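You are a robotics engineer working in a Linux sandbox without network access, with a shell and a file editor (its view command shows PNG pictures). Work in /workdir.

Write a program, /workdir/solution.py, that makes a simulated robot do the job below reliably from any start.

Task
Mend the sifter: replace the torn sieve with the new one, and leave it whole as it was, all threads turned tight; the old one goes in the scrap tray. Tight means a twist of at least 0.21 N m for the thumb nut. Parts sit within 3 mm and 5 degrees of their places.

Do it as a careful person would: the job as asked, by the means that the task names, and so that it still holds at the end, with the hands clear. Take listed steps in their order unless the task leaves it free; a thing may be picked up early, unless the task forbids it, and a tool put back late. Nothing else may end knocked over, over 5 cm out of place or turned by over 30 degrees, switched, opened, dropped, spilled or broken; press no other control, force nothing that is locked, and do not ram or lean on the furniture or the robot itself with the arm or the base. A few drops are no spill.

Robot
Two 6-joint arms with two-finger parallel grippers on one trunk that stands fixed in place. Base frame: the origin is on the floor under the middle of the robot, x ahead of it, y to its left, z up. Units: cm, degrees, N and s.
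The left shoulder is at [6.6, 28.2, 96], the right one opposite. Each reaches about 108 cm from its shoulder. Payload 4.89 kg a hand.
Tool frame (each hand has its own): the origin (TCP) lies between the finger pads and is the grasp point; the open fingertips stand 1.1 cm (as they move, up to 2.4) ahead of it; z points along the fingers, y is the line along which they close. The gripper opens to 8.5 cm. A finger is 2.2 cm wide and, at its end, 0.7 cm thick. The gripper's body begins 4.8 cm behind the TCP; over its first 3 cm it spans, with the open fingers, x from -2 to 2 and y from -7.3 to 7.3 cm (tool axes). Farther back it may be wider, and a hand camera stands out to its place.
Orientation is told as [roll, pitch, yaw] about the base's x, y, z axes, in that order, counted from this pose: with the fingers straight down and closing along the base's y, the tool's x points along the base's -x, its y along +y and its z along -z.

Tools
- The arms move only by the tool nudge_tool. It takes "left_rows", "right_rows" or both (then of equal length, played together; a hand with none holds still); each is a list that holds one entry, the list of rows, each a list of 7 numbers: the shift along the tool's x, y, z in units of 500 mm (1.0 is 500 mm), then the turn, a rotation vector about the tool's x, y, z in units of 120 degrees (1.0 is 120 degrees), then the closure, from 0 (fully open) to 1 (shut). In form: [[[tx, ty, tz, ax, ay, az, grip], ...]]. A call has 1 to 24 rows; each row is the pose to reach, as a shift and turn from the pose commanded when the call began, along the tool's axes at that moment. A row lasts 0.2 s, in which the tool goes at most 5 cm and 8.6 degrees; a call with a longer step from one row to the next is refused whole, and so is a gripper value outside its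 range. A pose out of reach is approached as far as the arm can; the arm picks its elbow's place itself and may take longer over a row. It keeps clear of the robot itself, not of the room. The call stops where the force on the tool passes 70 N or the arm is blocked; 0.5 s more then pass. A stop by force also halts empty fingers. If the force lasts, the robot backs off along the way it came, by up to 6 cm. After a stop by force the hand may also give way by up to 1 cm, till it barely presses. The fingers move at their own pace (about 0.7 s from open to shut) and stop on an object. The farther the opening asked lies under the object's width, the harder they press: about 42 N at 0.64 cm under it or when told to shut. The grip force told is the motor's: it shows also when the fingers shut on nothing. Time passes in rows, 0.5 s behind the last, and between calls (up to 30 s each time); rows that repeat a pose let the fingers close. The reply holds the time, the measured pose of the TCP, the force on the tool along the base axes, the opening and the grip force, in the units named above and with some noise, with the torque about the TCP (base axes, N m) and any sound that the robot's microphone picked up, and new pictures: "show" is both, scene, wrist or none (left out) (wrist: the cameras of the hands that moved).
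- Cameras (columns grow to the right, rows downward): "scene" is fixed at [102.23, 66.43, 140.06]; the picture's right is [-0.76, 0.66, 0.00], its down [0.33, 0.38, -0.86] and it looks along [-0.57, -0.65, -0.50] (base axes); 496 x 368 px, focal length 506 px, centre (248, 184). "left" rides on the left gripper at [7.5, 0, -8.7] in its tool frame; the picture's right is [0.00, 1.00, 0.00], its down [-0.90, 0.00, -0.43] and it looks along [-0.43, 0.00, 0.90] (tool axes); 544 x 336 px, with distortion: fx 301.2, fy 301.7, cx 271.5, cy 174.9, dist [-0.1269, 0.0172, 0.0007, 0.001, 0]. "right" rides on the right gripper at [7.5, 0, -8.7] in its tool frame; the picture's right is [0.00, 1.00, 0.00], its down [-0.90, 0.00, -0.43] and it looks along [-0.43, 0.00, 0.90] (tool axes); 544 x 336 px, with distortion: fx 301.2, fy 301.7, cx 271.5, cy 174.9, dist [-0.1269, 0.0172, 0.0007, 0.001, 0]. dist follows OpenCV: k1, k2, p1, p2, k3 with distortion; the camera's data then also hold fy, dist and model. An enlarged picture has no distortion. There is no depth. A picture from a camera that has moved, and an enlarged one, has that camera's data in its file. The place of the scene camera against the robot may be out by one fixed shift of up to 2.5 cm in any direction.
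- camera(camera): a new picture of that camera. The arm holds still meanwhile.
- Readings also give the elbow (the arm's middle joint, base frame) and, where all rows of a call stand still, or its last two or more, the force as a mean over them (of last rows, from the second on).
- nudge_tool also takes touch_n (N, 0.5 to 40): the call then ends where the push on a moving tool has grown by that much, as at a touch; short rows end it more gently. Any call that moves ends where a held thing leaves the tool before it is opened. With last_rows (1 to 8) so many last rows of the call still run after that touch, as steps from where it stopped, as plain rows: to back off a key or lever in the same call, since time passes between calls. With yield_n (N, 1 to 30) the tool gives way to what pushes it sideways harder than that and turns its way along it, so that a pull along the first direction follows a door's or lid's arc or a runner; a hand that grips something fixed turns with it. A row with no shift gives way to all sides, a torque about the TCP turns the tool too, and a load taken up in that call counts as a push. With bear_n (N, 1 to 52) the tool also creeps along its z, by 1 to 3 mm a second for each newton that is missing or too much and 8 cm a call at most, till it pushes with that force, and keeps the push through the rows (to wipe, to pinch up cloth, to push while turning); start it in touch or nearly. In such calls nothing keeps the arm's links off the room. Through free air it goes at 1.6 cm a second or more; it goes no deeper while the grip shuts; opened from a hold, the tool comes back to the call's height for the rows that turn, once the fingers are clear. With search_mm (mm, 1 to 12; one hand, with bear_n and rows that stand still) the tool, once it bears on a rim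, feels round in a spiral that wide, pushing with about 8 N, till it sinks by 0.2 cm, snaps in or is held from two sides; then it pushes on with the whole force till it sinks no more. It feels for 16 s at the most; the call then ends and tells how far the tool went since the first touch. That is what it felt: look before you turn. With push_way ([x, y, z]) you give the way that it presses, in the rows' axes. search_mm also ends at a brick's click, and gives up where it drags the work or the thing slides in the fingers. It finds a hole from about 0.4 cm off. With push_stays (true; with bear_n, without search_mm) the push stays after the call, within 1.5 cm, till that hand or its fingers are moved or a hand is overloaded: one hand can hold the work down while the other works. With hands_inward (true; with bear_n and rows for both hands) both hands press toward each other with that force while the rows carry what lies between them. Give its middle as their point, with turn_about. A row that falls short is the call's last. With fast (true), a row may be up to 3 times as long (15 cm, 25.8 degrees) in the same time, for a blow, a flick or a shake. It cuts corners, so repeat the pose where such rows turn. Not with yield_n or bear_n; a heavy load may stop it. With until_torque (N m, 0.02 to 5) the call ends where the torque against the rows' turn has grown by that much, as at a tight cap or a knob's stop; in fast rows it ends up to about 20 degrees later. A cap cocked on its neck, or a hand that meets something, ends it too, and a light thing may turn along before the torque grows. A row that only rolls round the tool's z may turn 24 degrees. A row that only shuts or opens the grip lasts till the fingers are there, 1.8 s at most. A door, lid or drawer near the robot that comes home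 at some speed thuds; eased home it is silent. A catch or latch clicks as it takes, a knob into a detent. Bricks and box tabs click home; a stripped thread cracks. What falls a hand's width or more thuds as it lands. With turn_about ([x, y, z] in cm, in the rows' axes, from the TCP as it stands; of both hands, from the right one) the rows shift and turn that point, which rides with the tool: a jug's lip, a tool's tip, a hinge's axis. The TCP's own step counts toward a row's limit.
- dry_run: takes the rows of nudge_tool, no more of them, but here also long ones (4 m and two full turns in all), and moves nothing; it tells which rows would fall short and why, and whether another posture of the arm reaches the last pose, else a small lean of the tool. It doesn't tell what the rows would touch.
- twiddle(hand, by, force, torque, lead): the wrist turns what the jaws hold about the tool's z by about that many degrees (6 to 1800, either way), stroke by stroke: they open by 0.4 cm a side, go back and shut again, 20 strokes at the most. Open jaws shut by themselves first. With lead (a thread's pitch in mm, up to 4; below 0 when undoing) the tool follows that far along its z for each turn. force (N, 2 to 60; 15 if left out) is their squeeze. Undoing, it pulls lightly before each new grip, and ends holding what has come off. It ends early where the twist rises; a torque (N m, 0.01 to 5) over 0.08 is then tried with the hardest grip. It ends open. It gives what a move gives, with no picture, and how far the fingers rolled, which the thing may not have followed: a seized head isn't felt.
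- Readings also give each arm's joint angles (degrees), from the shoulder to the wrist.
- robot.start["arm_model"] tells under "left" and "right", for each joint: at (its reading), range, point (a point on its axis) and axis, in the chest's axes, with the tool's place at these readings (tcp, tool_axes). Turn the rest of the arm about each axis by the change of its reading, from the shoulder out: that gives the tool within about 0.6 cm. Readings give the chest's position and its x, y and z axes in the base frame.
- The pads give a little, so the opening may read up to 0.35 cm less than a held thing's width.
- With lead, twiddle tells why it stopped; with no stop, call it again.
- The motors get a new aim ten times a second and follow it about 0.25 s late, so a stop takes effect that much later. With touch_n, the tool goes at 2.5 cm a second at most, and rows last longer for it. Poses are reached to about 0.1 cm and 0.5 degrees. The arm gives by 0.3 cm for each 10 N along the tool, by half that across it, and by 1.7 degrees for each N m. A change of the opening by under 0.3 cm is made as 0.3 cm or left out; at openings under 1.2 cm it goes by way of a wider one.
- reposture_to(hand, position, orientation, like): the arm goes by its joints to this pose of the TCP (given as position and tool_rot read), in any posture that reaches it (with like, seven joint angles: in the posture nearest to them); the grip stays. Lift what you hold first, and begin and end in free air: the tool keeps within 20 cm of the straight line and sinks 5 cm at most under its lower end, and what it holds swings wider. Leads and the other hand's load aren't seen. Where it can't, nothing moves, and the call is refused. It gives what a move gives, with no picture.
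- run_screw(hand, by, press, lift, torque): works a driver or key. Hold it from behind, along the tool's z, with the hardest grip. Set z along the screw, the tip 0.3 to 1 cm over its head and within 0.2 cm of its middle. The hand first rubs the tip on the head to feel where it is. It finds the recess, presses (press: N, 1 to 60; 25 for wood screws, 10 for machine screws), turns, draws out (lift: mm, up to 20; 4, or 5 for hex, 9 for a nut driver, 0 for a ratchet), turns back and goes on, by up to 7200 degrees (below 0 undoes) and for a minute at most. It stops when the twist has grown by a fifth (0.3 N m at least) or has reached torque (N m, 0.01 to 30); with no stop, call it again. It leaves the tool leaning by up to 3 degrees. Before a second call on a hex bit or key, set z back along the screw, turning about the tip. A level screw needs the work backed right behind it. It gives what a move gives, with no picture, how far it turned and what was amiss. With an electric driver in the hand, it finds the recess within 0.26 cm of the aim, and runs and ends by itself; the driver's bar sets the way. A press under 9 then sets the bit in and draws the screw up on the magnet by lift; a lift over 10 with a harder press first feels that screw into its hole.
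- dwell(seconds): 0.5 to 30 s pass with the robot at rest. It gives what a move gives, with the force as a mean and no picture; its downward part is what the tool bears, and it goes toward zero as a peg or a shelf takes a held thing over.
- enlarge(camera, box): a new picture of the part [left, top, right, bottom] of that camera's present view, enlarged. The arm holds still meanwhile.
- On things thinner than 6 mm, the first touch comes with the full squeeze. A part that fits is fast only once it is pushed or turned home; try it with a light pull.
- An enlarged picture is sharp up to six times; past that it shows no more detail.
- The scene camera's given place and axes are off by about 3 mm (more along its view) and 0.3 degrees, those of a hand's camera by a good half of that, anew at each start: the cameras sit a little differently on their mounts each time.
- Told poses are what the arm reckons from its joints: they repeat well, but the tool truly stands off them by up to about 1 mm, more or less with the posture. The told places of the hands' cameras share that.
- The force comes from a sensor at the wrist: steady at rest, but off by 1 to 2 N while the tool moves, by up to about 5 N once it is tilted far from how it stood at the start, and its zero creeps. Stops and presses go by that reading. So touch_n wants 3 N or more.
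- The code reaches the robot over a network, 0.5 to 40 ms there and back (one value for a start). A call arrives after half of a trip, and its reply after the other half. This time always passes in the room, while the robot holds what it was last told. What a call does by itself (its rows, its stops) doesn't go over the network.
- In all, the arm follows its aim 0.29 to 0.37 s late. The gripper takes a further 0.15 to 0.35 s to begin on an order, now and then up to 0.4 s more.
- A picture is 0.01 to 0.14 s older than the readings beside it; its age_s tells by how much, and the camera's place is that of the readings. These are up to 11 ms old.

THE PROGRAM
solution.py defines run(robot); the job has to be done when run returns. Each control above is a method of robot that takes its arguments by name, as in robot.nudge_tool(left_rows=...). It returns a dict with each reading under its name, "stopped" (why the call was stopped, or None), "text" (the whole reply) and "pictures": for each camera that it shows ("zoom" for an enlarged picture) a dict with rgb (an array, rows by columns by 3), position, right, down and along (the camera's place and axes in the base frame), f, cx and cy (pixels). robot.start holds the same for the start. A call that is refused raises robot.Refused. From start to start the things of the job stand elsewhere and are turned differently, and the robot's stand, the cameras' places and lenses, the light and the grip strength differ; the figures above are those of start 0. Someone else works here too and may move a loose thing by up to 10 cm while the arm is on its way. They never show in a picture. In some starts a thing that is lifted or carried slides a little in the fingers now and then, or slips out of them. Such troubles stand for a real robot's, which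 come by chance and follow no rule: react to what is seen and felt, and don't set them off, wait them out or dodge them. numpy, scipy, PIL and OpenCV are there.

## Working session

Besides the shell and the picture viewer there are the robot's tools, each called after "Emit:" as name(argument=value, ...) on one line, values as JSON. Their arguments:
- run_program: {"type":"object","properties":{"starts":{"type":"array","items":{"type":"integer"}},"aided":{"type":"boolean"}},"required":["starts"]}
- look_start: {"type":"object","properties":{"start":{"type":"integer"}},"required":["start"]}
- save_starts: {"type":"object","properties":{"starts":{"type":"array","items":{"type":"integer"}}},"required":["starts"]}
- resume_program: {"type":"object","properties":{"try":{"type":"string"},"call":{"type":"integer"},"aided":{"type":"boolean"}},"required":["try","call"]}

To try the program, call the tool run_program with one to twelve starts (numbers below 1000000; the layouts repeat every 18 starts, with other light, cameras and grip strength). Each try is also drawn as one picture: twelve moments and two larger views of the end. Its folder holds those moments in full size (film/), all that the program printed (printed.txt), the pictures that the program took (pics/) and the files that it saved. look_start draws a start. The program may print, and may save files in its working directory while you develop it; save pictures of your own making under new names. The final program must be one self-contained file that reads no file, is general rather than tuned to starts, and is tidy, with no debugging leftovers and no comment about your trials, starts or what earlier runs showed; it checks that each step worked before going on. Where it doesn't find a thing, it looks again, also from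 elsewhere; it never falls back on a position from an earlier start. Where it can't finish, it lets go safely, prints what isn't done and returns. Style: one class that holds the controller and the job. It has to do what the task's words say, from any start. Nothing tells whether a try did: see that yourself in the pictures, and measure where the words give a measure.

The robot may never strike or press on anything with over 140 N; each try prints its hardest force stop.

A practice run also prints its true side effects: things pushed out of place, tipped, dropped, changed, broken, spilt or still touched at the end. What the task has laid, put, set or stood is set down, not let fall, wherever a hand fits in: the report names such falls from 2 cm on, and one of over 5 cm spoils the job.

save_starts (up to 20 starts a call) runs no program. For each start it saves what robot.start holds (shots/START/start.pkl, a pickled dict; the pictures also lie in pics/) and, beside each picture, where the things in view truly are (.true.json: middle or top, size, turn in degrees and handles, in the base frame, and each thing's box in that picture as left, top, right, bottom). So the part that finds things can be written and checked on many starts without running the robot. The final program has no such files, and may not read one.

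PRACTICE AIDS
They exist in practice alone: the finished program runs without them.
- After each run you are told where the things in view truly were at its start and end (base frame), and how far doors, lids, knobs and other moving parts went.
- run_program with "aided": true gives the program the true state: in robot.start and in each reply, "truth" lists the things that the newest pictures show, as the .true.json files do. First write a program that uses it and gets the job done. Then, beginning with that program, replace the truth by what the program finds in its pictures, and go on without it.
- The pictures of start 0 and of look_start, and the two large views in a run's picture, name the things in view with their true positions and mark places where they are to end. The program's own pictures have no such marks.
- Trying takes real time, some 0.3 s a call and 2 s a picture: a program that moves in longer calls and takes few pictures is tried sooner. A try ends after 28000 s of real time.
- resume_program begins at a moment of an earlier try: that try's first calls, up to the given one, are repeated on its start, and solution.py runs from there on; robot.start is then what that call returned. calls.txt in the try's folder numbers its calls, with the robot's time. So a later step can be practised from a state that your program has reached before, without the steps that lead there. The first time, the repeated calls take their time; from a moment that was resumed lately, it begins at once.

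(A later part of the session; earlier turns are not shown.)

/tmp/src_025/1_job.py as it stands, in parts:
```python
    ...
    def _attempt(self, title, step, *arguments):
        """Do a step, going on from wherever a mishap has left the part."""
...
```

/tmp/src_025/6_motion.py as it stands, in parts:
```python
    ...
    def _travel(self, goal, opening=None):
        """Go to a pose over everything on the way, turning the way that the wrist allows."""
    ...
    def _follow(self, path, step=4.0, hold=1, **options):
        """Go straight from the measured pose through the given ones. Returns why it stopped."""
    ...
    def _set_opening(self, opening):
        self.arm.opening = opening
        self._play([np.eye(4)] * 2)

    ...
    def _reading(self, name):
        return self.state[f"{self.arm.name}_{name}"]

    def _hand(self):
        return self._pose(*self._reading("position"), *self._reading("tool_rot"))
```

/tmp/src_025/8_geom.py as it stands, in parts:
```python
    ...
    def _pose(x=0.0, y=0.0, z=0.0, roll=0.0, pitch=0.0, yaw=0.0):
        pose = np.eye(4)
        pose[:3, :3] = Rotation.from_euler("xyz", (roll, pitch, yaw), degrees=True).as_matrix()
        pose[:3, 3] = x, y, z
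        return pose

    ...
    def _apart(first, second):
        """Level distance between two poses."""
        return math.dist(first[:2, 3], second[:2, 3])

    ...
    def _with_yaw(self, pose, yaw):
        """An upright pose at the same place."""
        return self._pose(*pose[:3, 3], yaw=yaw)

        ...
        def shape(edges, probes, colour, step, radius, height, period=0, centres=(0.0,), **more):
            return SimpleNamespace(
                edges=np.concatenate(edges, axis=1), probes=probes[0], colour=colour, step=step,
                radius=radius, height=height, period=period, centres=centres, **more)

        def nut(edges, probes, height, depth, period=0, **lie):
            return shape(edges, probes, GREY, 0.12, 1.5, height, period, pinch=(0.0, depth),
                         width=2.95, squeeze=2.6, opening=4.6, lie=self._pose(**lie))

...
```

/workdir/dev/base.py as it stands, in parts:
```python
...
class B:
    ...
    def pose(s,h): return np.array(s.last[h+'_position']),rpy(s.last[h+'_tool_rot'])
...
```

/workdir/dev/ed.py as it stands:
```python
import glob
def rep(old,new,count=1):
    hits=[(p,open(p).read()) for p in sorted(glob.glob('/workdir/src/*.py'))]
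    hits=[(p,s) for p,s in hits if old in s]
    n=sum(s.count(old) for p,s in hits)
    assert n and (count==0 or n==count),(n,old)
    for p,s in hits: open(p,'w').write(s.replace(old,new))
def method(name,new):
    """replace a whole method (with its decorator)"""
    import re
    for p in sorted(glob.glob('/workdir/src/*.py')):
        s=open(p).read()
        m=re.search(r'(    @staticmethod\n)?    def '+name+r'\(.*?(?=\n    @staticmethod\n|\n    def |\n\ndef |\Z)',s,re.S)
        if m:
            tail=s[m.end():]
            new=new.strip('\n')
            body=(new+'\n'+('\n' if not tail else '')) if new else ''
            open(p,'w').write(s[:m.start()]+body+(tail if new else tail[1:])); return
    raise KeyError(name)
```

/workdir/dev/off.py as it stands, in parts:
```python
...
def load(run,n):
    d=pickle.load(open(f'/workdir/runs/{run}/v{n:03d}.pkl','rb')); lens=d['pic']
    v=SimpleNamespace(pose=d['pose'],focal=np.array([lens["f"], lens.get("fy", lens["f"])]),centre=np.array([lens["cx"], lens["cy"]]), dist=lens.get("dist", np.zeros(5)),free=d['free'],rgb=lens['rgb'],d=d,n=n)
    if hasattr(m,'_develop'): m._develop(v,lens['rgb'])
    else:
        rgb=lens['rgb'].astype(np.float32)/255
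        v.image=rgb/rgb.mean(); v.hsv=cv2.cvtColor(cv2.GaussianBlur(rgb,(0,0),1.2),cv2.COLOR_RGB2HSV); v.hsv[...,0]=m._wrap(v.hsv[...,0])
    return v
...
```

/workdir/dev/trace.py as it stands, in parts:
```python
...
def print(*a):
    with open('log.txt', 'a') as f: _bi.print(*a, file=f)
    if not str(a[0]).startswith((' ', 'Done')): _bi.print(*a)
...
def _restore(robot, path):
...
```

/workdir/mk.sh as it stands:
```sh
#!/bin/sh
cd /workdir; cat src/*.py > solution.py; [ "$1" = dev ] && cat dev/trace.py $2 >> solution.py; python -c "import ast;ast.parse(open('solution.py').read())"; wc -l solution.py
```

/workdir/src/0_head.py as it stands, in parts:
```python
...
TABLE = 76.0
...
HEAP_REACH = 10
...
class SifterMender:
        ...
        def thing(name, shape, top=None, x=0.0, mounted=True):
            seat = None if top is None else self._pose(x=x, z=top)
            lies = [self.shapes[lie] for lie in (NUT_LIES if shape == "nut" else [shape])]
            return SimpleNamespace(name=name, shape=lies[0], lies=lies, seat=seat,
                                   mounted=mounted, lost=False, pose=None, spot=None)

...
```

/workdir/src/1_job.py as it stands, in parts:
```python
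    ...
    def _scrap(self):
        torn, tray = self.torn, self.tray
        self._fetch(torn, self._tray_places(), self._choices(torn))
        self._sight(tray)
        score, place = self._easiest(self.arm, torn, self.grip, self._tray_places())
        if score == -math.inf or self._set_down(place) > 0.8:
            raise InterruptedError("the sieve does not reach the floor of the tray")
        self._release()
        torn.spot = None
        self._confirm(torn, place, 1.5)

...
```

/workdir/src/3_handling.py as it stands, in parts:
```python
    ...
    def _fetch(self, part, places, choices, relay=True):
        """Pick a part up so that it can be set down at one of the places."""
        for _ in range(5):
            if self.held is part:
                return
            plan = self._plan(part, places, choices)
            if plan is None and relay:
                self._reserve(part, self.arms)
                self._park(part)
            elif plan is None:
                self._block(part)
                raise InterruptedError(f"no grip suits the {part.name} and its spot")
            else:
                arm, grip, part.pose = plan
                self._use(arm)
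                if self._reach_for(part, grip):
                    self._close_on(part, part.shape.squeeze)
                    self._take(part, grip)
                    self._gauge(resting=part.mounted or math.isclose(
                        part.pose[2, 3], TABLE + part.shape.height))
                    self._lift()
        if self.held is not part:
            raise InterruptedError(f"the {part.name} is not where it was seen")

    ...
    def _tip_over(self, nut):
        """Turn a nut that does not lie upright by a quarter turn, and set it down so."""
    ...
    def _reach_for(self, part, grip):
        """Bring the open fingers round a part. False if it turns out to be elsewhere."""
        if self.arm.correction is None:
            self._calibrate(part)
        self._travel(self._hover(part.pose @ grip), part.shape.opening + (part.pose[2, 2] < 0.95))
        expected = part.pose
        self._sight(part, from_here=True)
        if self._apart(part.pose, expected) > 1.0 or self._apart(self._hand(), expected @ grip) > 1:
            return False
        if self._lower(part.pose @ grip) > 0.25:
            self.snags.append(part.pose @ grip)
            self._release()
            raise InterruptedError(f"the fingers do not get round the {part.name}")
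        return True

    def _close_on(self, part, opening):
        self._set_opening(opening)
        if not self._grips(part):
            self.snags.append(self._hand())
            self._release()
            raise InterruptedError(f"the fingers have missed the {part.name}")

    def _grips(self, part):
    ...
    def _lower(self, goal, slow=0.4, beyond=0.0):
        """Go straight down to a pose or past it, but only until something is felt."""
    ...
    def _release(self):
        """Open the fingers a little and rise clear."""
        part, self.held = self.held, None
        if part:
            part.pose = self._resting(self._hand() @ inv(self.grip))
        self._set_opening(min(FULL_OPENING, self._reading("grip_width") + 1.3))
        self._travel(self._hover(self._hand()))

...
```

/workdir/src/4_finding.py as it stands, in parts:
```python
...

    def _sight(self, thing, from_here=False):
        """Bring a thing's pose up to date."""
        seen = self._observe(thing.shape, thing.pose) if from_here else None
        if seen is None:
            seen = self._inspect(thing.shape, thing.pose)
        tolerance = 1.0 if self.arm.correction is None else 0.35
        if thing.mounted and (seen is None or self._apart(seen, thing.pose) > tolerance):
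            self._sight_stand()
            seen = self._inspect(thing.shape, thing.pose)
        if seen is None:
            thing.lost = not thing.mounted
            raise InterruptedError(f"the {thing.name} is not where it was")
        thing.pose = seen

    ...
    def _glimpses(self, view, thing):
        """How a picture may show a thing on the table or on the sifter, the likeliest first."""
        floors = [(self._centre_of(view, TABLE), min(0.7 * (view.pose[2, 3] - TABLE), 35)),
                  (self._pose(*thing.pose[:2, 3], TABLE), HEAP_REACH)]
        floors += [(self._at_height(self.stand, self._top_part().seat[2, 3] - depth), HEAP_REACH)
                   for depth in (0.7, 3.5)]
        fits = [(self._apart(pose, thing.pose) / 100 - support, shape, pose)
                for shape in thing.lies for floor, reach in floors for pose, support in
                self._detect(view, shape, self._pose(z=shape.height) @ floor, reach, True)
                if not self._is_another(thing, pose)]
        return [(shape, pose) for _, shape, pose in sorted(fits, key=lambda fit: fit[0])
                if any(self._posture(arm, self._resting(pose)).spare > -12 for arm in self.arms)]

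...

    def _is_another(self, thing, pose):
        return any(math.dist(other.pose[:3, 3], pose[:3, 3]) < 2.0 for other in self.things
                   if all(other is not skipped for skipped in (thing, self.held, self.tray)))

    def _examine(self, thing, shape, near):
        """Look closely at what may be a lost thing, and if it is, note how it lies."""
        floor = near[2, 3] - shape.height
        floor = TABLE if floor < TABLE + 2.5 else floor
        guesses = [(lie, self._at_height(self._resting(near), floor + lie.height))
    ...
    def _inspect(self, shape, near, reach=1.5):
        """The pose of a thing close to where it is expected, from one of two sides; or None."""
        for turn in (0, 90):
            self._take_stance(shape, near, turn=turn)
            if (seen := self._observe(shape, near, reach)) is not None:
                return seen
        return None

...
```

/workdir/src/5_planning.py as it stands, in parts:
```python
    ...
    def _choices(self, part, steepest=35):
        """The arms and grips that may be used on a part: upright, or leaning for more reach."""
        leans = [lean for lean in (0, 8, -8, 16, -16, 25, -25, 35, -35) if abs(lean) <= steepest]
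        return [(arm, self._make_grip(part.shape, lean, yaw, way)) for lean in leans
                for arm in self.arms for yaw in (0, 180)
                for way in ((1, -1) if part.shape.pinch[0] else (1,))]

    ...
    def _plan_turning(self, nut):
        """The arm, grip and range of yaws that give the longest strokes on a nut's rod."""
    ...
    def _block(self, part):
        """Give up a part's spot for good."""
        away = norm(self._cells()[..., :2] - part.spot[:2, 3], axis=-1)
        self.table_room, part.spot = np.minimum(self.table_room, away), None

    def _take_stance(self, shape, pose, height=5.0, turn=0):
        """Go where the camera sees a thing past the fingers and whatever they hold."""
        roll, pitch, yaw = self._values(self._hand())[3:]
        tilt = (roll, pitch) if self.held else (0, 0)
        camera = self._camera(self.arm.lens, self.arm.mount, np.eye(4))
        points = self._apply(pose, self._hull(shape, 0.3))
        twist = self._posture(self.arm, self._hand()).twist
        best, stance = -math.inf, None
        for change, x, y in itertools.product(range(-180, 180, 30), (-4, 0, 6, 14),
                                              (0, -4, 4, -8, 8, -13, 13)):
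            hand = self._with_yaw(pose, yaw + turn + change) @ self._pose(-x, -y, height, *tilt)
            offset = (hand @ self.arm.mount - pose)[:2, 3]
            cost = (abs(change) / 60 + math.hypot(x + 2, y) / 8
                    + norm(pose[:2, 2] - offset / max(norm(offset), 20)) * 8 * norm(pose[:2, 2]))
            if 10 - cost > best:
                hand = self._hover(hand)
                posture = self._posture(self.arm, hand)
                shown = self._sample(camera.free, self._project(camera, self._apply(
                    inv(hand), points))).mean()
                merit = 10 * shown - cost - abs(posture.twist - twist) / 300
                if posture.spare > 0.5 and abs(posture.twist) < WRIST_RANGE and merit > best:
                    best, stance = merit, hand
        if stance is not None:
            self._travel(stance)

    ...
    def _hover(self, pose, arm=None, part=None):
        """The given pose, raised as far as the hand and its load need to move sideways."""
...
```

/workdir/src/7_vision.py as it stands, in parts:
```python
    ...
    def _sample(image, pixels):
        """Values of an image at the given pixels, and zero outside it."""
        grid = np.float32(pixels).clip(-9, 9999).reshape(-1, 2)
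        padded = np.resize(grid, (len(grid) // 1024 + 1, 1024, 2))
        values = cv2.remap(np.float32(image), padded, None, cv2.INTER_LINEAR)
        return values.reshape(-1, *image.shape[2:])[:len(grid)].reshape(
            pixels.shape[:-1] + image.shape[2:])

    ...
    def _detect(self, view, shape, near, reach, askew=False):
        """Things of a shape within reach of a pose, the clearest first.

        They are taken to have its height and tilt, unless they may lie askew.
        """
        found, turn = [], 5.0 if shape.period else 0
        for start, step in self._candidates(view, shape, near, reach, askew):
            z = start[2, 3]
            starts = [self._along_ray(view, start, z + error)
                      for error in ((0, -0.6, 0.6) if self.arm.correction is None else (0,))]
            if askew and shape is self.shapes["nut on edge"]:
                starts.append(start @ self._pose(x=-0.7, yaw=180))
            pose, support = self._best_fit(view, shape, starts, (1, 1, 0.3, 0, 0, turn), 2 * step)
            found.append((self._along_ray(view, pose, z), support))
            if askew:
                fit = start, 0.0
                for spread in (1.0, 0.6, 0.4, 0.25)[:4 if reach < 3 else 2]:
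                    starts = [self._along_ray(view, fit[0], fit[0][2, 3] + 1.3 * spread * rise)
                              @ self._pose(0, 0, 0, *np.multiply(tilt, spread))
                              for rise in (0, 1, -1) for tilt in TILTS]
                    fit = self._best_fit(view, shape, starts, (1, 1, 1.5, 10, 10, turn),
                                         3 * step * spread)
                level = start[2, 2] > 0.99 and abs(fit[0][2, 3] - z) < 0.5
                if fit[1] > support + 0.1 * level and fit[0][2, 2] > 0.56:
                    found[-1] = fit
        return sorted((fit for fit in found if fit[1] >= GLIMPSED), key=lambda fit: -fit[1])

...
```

```bash
cd /workdir && cat > /tmp/e.py <<'EOF'
import sys; sys.path.insert(0,'/workdir/dev')
from ed import *
method('_is_another','''
    def _is_another(self, thing, pose):
        """Whether a sighting is of a known thing that looks alike, as the lid's knob does a nut."""
        return any(math.dist(other.pose[:3, 3], pose[:3, 3]) < 2.0 for other in self.things
                   if other is not thing and other is not self.held
                   and (abs(other.shape.radius - thing.shape.radius) < 0.1
                        or other is self.lid and thing is not self.bar))
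''')
rep('''    def _sight(self, thing, from_here=False):''','''    def _sight(self, thing, reach=1.5, from_here=False):''')
rep('''        if seen is None:
            seen = self._inspect(thing.shape, thing.pose)
        tolerance''','''        if seen is None:
            seen = self._inspect(thing.shape, thing.pose, reach)
        tolerance''')
rep('self._take_stance(shape, near, turn=turn)','self._take_stance(shape, near, 2 + 2 * reach, turn)')
rep('def _take_stance(self, shape, pose, height=5.0, turn=0):','def _take_stance(self, shape, pose, height, turn):')
rep('self._sight(tray)','self._sight(tray, 5.0)')
rep('''        self._travel(self._hover(part.pose @ grip), part.shape.opening + (part.pose[2, 2] < 0.95))
        expected = part.pose
        self._sight(part, from_here=True)
        if self._apart(part.pose, expected) > 1.0 or self._apart(self._hand(), expected @ grip) > 1:
            return False
        if self._lower(part.pose @ grip) > 0.25:
            self.snags.append(part.pose @ grip)
            self._release()
            raise InterruptedError(f"the fingers do not get round the {part.name}")
        return True
''','''        self._travel(self._hover(part.pose @ grip), part.shape.opening + (part.pose[2, 2] < 0.95))
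        self._sight(part, from_here=True)
        hand, goal = self._hand(), part.pose @ grip
        if self._apart(hand, goal) > 1.0 or norm((hand - goal)[:3, :3]) > 0.3:
            return False
        if self._lower(goal) > 0.25:
            self._back_off(part, goal, f"the fingers do not get round the {part.name}")
        return True
''')
rep('''            self.snags.append(self._hand())
            self._release()
            raise InterruptedError(f"the fingers have missed the {part.name}")
''','''            self._back_off(part, self._hand(), f"the fingers have missed the {part.name}")

    def _back_off(self, part, hand, reason):
        """Leave a grip that has failed. It is avoided from now on, and a loose part sought anew."""
        self.snags.append(hand)
        part.lost = not part.mounted
        self._release()
        raise InterruptedError(reason)
''')
rep('''        if askew:
            shifts = shifts[self._sample(''','''        if askew and (shape.radius < 4 or reach == HEAP_REACH):
            shifts = shifts[self._sample(''')
EOF
python /tmp/e.py; ./mk.sh; python - <<'EOF'
import pickle,glob,numpy as np
for d in sorted(glob.glob('/workdir/runs/033*')+glob.glob('/workdir/runs/025*')+glob.glob('/workdir/runs/020*')):
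    T=pickle.load(open(d+'/trace.pkl','rb')); tr={}
    for c,t,x in T['truth'][:20]:
        for o in x:
            if 'centre' in o: tr.setdefault(o['name'],o['centre'])
    out=[]
    for sh,nm in (('sieve','new sieve'),('tray','scrap tray')):
        fits=[(q,np.hypot(*(p[:2,3]-tr[nm][:2]))) for n,s,near,reach,r in T['det'] if s==sh and reach==35 and n<13 for p,q in r] if nm in tr else []
        good=max([q for q,e in fits if e<1.5],default=0); bad=max([(q,e) for q,e in fits if e>=1.5],default=(0,0))
        out.append('%s %.2f vs %.2f(%.0f)'%(sh,good,*bad))
    print(d[-13:],out)
EOF
```

```text
1328 solution.py
020_start1082 ['sieve 0.89 vs 0.00(0)', 'tray 0.97 vs 0.84(3)']
020_start1083 ['sieve 0.79 vs 0.00(0)', 'tray 1.00 vs 0.58(6)']
020_start1084 ['sieve 0.95 vs 0.62(65)', 'tray 1.00 vs 0.62(6)']
020_start1085 ['sieve 0.93 vs 0.00(0)', 'tray 0.97 vs 0.58(5)']
020_start1086 ['sieve 0.89 vs 0.00(0)', 'tray 1.00 vs 0.83(5)']
020_start1089 ['sieve 0.90 vs 0.00(0)', 'tray 0.87 vs 0.00(0)']
025_start1085 ['sieve 0.93 vs 0.00(0)', 'tray 0.97 vs 0.57(31)']
025_start2016 ['sieve 0.89 vs 0.73(69)', 'tray 1.00 vs 0.57(6)']
025_start2024 ['sieve 0.97 vs 0.62(64)', 'tray 0.98 vs 0.60(6)']
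025_start2028 ['sieve 0.85 vs 0.60(52)', 'tray 0.00 vs 0.00(0)']
025_start2030 ['sieve 0.85 vs 0.00(0)', 'tray 1.00 vs 0.89(4)']
025_start2031 ['sieve 0.94 vs 0.68(54)', 'tray 0.96 vs 0.00(0)']
025_start2032 ['sieve 0.94 vs 0.00(0)', 'tray 0.90 vs 0.85(3)']
033_start3000 ['sieve 0.77 vs 0.00(0)', 'tray 0.00 vs 0.00(0)']
033_start3001 ['sieve 0.93 vs 0.00(0)', 'tray 0.61 vs 0.74(3)']
033_start3002 ['sieve 0.87 vs 0.00(0)', 'tray 0.98 vs 0.95(4)']
033_start3003 ['sieve 0.88 vs 0.58(54)', 'tray 0.96 vs 0.73(4)']
033_start3004 ['sieve 0.92 vs 0.00(0)', 'tray 0.95 vs 0.77(3)']
033_start3005 ['sieve 0.87 vs 0.66(36)', 'tray 0.85 vs 0.00(0)']
033_start3006 ['sieve 0.89 vs 0.57(68)', 'tray 0.98 vs 0.88(3)']
033_start3007 ['sieve 0.96 vs 0.67(52)', 'tray 0.98 vs 0.82(3)']
033_start3008 ['sieve 0.89 vs 0.00(0)', 'tray 0.93 vs 0.82(3)']
033_start3009 ['sieve 0.95 vs 0.68(37)', 'tray 0.98 vs 0.87(3)']
033_start3010 ['sieve 0.93 vs 0.58(65)', 'tray 1.00 vs 0.61(6)']
033_start3011 ['sieve 0.89 vs 0.00(0)', 'tray 0.95 vs 0.59(8)']
```

```bash
cd /workdir && cat > dev/mkx.sh <<'EOF'
#!/bin/sh
# mkx.sh run ck "plan"
cd /workdir; cat > dev/x.py <<EOT

def run(robot):
    m = _restore(robot, '/workdir/runs/$1/ck$2.pkl'); done = []
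    def drop(k, part, dx, dy, dz):
        nut = 'nut' in part.name
        if nut and part.shape is not part.lies[0]:
            m._tip_over(part); raise InterruptedError('turned')
        place = m.stand @ part.seat
        if nut: w = m._plan_turning(part); place = m._with_yaw(place, w.high)
        m._fetch(part, [place], [(w.arm, w.grip)] if nut else m._choices(part, 8))
        goal = m._pose(*(m.stand[:3, :3] @ (dx, dy, dz))) @ place @ m.grip
        m._travel(m._hover(goal)); m._follow([goal])
        print('  DROP', k, part.name, dx, dy, dz); done.append(k)
        m._set_opening(m._reading('grip_width') + 0.8)
    try:
        k = 0
        for part, offsets in $3:
            for o in offsets:
                k += 1
                m._attempt('drop', lambda: k in done or drop(k, part, *o))
            m._attempt('mount', m._screw_on if 'nut' in part.name else m._mount, part)
    except Exception: print(_tb.format_exc()[-300:])
    _pk.dump(_TR, open('trace.pkl', 'wb'))
EOT
./mk.sh dev dev/x.py
EOF
chmod +x dev/mkx.sh; dev/mkx.sh 025_start2024 290 "((m.bar, [(0, 0.05, 4), (0, 0.6, 4), (1, -3, 5), (0, 8, 5), (3, 14, 4)]), (m.nuts[0], [(1.5, 0, 2), (4, 2.5, 2), (0, 2, 2), (8, 4, 2)]))"
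```

```text
1442 solution.py
```

Emit:
resume_program(try="025_start2024", call=290, aided=true)

```text
start 2024: the program ran to its end; ended at 873 s after 94 calls; force stops 0; side effects: none; picture: runs/034_start2024/film.png
truly, at the start (base frame, cm): sifter stand middle [64.7, 14.8, 86.0], turned 3.0 degrees; sieve pan middle [64.7, 14.8, 79.7], turned 3.0 degrees; blue sieve middle [64.7, 14.8, 82.9], turned 3.0 degrees; new sieve middle [42.6, 26.3, 77.9], turned -178.0 degrees; red sieve middle [64.7, 14.8, 89.3], turned 3.0 degrees; sieve lid middle [64.7, 14.8, 92.2], turned 3.0 degrees; clamp bar middle [64.7, 14.8, 94.4], turned 3.0 degrees; thumb nut middle [56.7, 14.3, 95.9], turned 3.0 degrees; thumb nut middle [72.6, 15.2, 95.9], turned 3.0 degrees; torn sieve middle [64.7, 14.8, 86.1], turned 3.0 degrees; scrap tray top [79.9, -5.0, 76.4], turned -45.0 degrees
truly, at the end (base frame, cm): sifter stand middle [64.7, 14.9, 86.0], turned 3.0 degrees; sieve pan middle [64.7, 15.0, 79.7], turned 3.0 degrees; blue sieve middle [64.7, 15.0, 82.9], turned 3.0 degrees; new sieve middle [64.7, 15.0, 86.1], turned -177.0 degrees; red sieve middle [64.7, 15.0, 89.3], turned 3.0 degrees; sieve lid middle [68.0, 45.0, 77.5], turned 21.0 degrees; clamp bar middle [64.7, 19.0, 92.0], turned -13.0 degrees; thumb nut middle [80.0, 24.0, 76.8], turned 89.0 degrees; thumb nut middle [54.9, 30.0, 76.8], turned 85.0 degrees; torn sieve middle [79.9, -4.9, 78.3], turned -14.0 degrees; scrap tray top [79.9, -5.0, 76.4], turned -45.0 degrees; scrap tray middle [79.9, -5.0, 77.5], turned -45.0 degrees; oval steel dish middle [95.7, 15.7, 76.8], turned 53.0 degrees
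Trying again to drop: the clamp bar has slipped out of the fingers
Trying again to drop: the clamp bar has slipped out of the fingers
Trying again to drop: no grip suits the clamp bar and its spot
Trying again to drop: no grip suits the clamp bar and its spot
Trying again to drop: no grip suits the clamp bar and its spot
Trying again to drop: no grip suits the clamp bar and its spot
Trying again to drop: no grip suits the clamp bar and its spot
Trying again to drop: no grip suits the clamp bar and its spot
Trying again to drop: no grip suits the clamp bar and its spot
Trying again to drop: no grip suits the clamp bar and its spot
Trying again to drop: no grip suits the clamp bar and its spot
Trying again to drop: no grip suits the clamp bar and its spot
Trying again to drop: no grip suits the clamp bar and its spot
Trying again to drop: no grip suits the clamp bar and its spot
op', lambda: k in done or drop(k, part, *o))
    ~~~~~~~~~~^^^^^^^^^^^^^^^^^^^^^^^^^^^^^^^^^^^^^^^^^^^^^^^^
  File "solution.py", line 1385, in _attempt
    return _oa(m, title, *a)
  File "solution.py", line 138, in _attempt
    raise RuntimeError(f"could not {title}")
RuntimeError: could not drop
```

```bash
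cd /workdir && grep "FOUND\|DROP\|set_down\|GAUGE" runs/034_start2024/log.txt | cut -c1-200; grep CK runs/025_start2024/log.txt
```

```text
   528.9 GAUGE clamp bar <-0.16 0.01 0.01|0.2 0.0 -0.0> q0.98/0.98 w2.60 v1 bias<-0.15 0.00 0.21|0.2 0.1 0.0>
  DROP 1 clamp bar 0 0.05 4
  FOUND clamp bar bar <64.60 16.03 96.45|-49.1 -0.4 2.6> views 2-32 329s clamp(64.7 15.5 96.1 y3 t50)
   829.6 GAUGE clamp bar <0.04 -0.02 -0.08|0.3 -0.1 0.5> q0.91/0.91 w2.60 v34 
  DROP 2 clamp bar 0 0.6 4
  FOUND clamp bar bar <65.14 19.02 92.00|0.0 0.0 -13.5> views 35-36 64s clamp(64.7 19.0 92.0 y-13 t180)
  CK 0 find the sifter, the new sieve and the tray
  CK 13 unscrew the first nut
  CK 96 unscrew the second nut
  CK 167 take off the clamp bar
  CK 187 take off the lid
  CK 206 take off the upper sieve
  CK 225 put the torn sieve in the tray
  CK 246 put on the new sieve
  CK 268 put on the upper sieve
  CK 290 put on the lid
  CK 312 put on the clamp bar
  CK 337 screw the first nut tight
  CK 411 screw the second nut tight
```

```bash
cd /workdir && cat > /tmp/e.py <<'EOF'
import sys; sys.path.insert(0,'/workdir/dev')
from ed import *
rep('''                level = start[2, 2] > 0.99 and abs(fit[0][2, 3] - z) < 0.5
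                if fit[1] > support + 0.1 * level and fit[0][2, 2] > 0.56:
''','''                lead = 0.1 if abs(fit[0][2, 3] - z) < 0.5 else 0.0
                on_table = math.isclose(z, TABLE + shape.height)
                if fit[1] > support + (lead if on_table else -0.03) and fit[0][2, 2] > 0.56:
''')
rep('''                self._block(part)
                raise InterruptedError(f"no grip suits''','''                self._block(part)
                part.lost = not part.mounted
                raise InterruptedError(f"no grip suits''')
EOF
python /tmp/e.py; dev/mkx.sh 025_start2024 337 "((m.nuts[0], [(0.3, 0, 2), (1.5, 0, 2), (4, 2.5, 2), (0, 2, 2), (8, 4, 2), (-1.5, 1, 2)]),)"
```

```text
1444 solution.py
```

Emit:
resume_program(try="025_start2024", call=337, aided=true)

```text
start 2024: the program ran to its end; ended at 1283 s after 124 calls; force stops 0; side effects: none; picture: runs/035_start2024/film.png
truly, at the start (base frame, cm): sifter stand middle [64.7, 14.8, 86.0], turned 3.0 degrees; sieve pan middle [64.7, 14.8, 79.7], turned 3.0 degrees; blue sieve middle [64.7, 14.8, 82.9], turned 3.0 degrees; new sieve middle [42.6, 26.3, 77.9], turned -178.0 degrees; red sieve middle [64.7, 14.8, 89.3], turned 3.0 degrees; sieve lid middle [64.7, 14.8, 92.2], turned 3.0 degrees; clamp bar middle [64.7, 14.8, 94.4], turned 3.0 degrees; thumb nut middle [56.7, 14.3, 95.9], turned 3.0 degrees; thumb nut middle [72.6, 15.2, 95.9], turned 3.0 degrees; torn sieve middle [64.7, 14.8, 86.1], turned 3.0 degrees; scrap tray top [79.9, -5.0, 76.4], turned -45.0 degrees
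truly, at the end (base frame, cm): sifter stand middle [64.7, 14.9, 86.0], turned 3.0 degrees; sieve pan middle [64.7, 15.0, 79.7], turned 3.0 degrees; blue sieve middle [64.7, 15.0, 82.9], turned 3.0 degrees; new sieve middle [64.7, 15.0, 86.1], turned -177.0 degrees; red sieve middle [64.7, 15.0, 89.3], turned 3.0 degrees; sieve lid middle [64.7, 15.0, 92.2], turned 2.0 degrees; clamp bar middle [65.0, 15.0, 96.7], turned 3.0 degrees; thumb nut middle [58.8, 17.6, 78.9], turned 15.0 degrees; torn sieve middle [79.9, -4.9, 78.3], turned -14.0 degrees; scrap tray top [79.9, -5.0, 76.4], turned -45.0 degrees; scrap tray middle [79.9, -5.0, 77.5], turned -45.0 degrees; oval steel dish middle [95.7, 15.7, 76.8], turned 53.0 degrees
Trying again to drop: the first nut has slipped out of the fingers
Trying again to drop: the first nut has slipped out of the fingers
Trying again to drop: the first nut has slipped out of the fingers
Trying again to drop: no grip suits the first nut and its spot
Trying again to drop: no grip suits the first nut and its spot
Trying again to drop: no grip suits the first nut and its spot
Trying again to drop: no grip suits the first nut and its spot
Trying again to drop: no grip suits the first nut and its spot
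Trying again to drop: no grip suits the first nut and its spot
Trying again to drop: no grip suits the first nut and its spot
Trying again to drop: no grip suits the first nut and its spot
Trying again to drop: no grip suits the first nut and its spot
Trying again to drop: no grip suits the first nut and its spot
Trying again to drop: no grip suits the first nut and its spot
Trying again to drop: no grip suits the first nut and its spot
op', lambda: k in done or drop(k, part, *o))
    ~~~~~~~~~~^^^^^^^^^^^^^^^^^^^^^^^^^^^^^^^^^^^^^^^^^^^^^^^^
  File "solution.py", line 1387, in _attempt
    return _oa(m, title, *a)
  File "solution.py", line 138, in _attempt
    raise RuntimeError(f"could not {title}")
RuntimeError: could not drop
```

```bash
cd /workdir && grep "FOUND\|DROP\|set_down\|Trying" runs/035_start2024/log.txt | cut -c1-200
```

```text
  DROP 1 first nut 0.3 0 2
Trying again to drop: the first nut has slipped out of the fingers
  FOUND first nut nut <56.95 14.52 99.12|1.5 -0.5 2.6> views 2-3 40s thumb(57.0 14.5 98.2 y74 t0) thumb(54.9 30.0 76.8 y85 t0)
  DROP 2 first nut 1.5 0 2
Trying again to drop: the first nut has slipped out of the fingers
  FOUND first nut nut <58.10 14.76 99.13|0.3 -0.3 2.8> views 6-7 41s thumb(58.1 14.8 98.2 y-143 t0) thumb(54.9 30.0 76.8 y85 t0)
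  DROP 3 first nut 4 2.5 2
Trying again to drop: the first nut has slipped out of the fingers
  FOUND first nut nut <58.41 17.77 79.99|-10.7 -25.0 0.0> views 10-26 95s thumb(58.8 17.6 78.9 y15 t27) thumb(54.9 30.0 76.8 y85 t0)
Trying again to drop: no grip suits the first nut and its spot
  FOUND first nut nut <58.40 17.80 79.97|-10.9 -24.8 0.0> views 27-28 50s thumb(58.8 17.6 78.9 y15 t27)
Trying again to drop: no grip suits the first nut and its spot
  FOUND first nut nut <58.42 17.77 79.96|-10.8 -25.0 0.0> views 29-30 49s thumb(58.8 17.6 78.9 y15 t27)
Trying again to drop: no grip suits the first nut and its spot
  FOUND first nut nut <58.41 17.79 79.96|-12.8 -24.3 5.5> views 31-32 42s thumb(58.8 17.6 78.9 y15 t27)
Trying again to drop: no grip suits the first nut and its spot
  FOUND first nut nut <58.44 17.77 79.96|-10.8 -24.8 0.0> views 33-34 47s thumb(58.8 17.6 78.9 y15 t27)
Trying again to drop: no grip suits the first nut and its spot
  FOUND first nut nut <58.42 17.78 79.99|-12.8 -24.2 5.5> views 35-36 45s thumb(58.8 17.6 78.9 y15 t27)
Trying again to drop: no grip suits the first nut and its spot
  FOUND first nut nut <58.41 17.77 79.96|-10.7 -24.8 0.2> views 37-38 46s thumb(58.8 17.6 78.9 y15 t27)
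Trying again to drop: no grip suits the first nut and its spot
  FOUND first nut nut <58.38 17.49 77.60|0.0 0.0 0.0> views 39-40 50s thumb(58.8 17.6 78.9 y15 t27)
Trying again to drop: no grip suits the first nut and its spot
  FOUND first nut nut <58.42 17.80 79.96|-10.8 -25.0 0.0> views 41-42 46s thumb(58.8 17.6 78.9 y15 t27)
Trying again to drop: no grip suits the first nut and its spot
  FOUND first nut nut <58.40 17.65 78.80|-11.6 0.9 -0.2> views 43-44 44s thumb(58.8 17.6 78.9 y15 t27)
Trying again to drop: no grip suits the first nut and its spot
  FOUND first nut nut <58.41 17.77 79.97|-10.7 -24.9 0.0> views 45-46 50s thumb(58.8 17.6 78.9 y15 t27)
Trying again to drop: no grip suits the first nut and its spot
  FOUND first nut nut <58.42 17.80 79.97|-11.0 -24.7 0.2> views 47-48 51s thumb(58.8 17.6 78.9 y15 t27)
Trying again to drop: no grip suits the first nut and its spot
```

```bash
cd /workdir && ./mk.sh dev && cp -r src /tmp/src_036
```

```text
1421 solution.py
```

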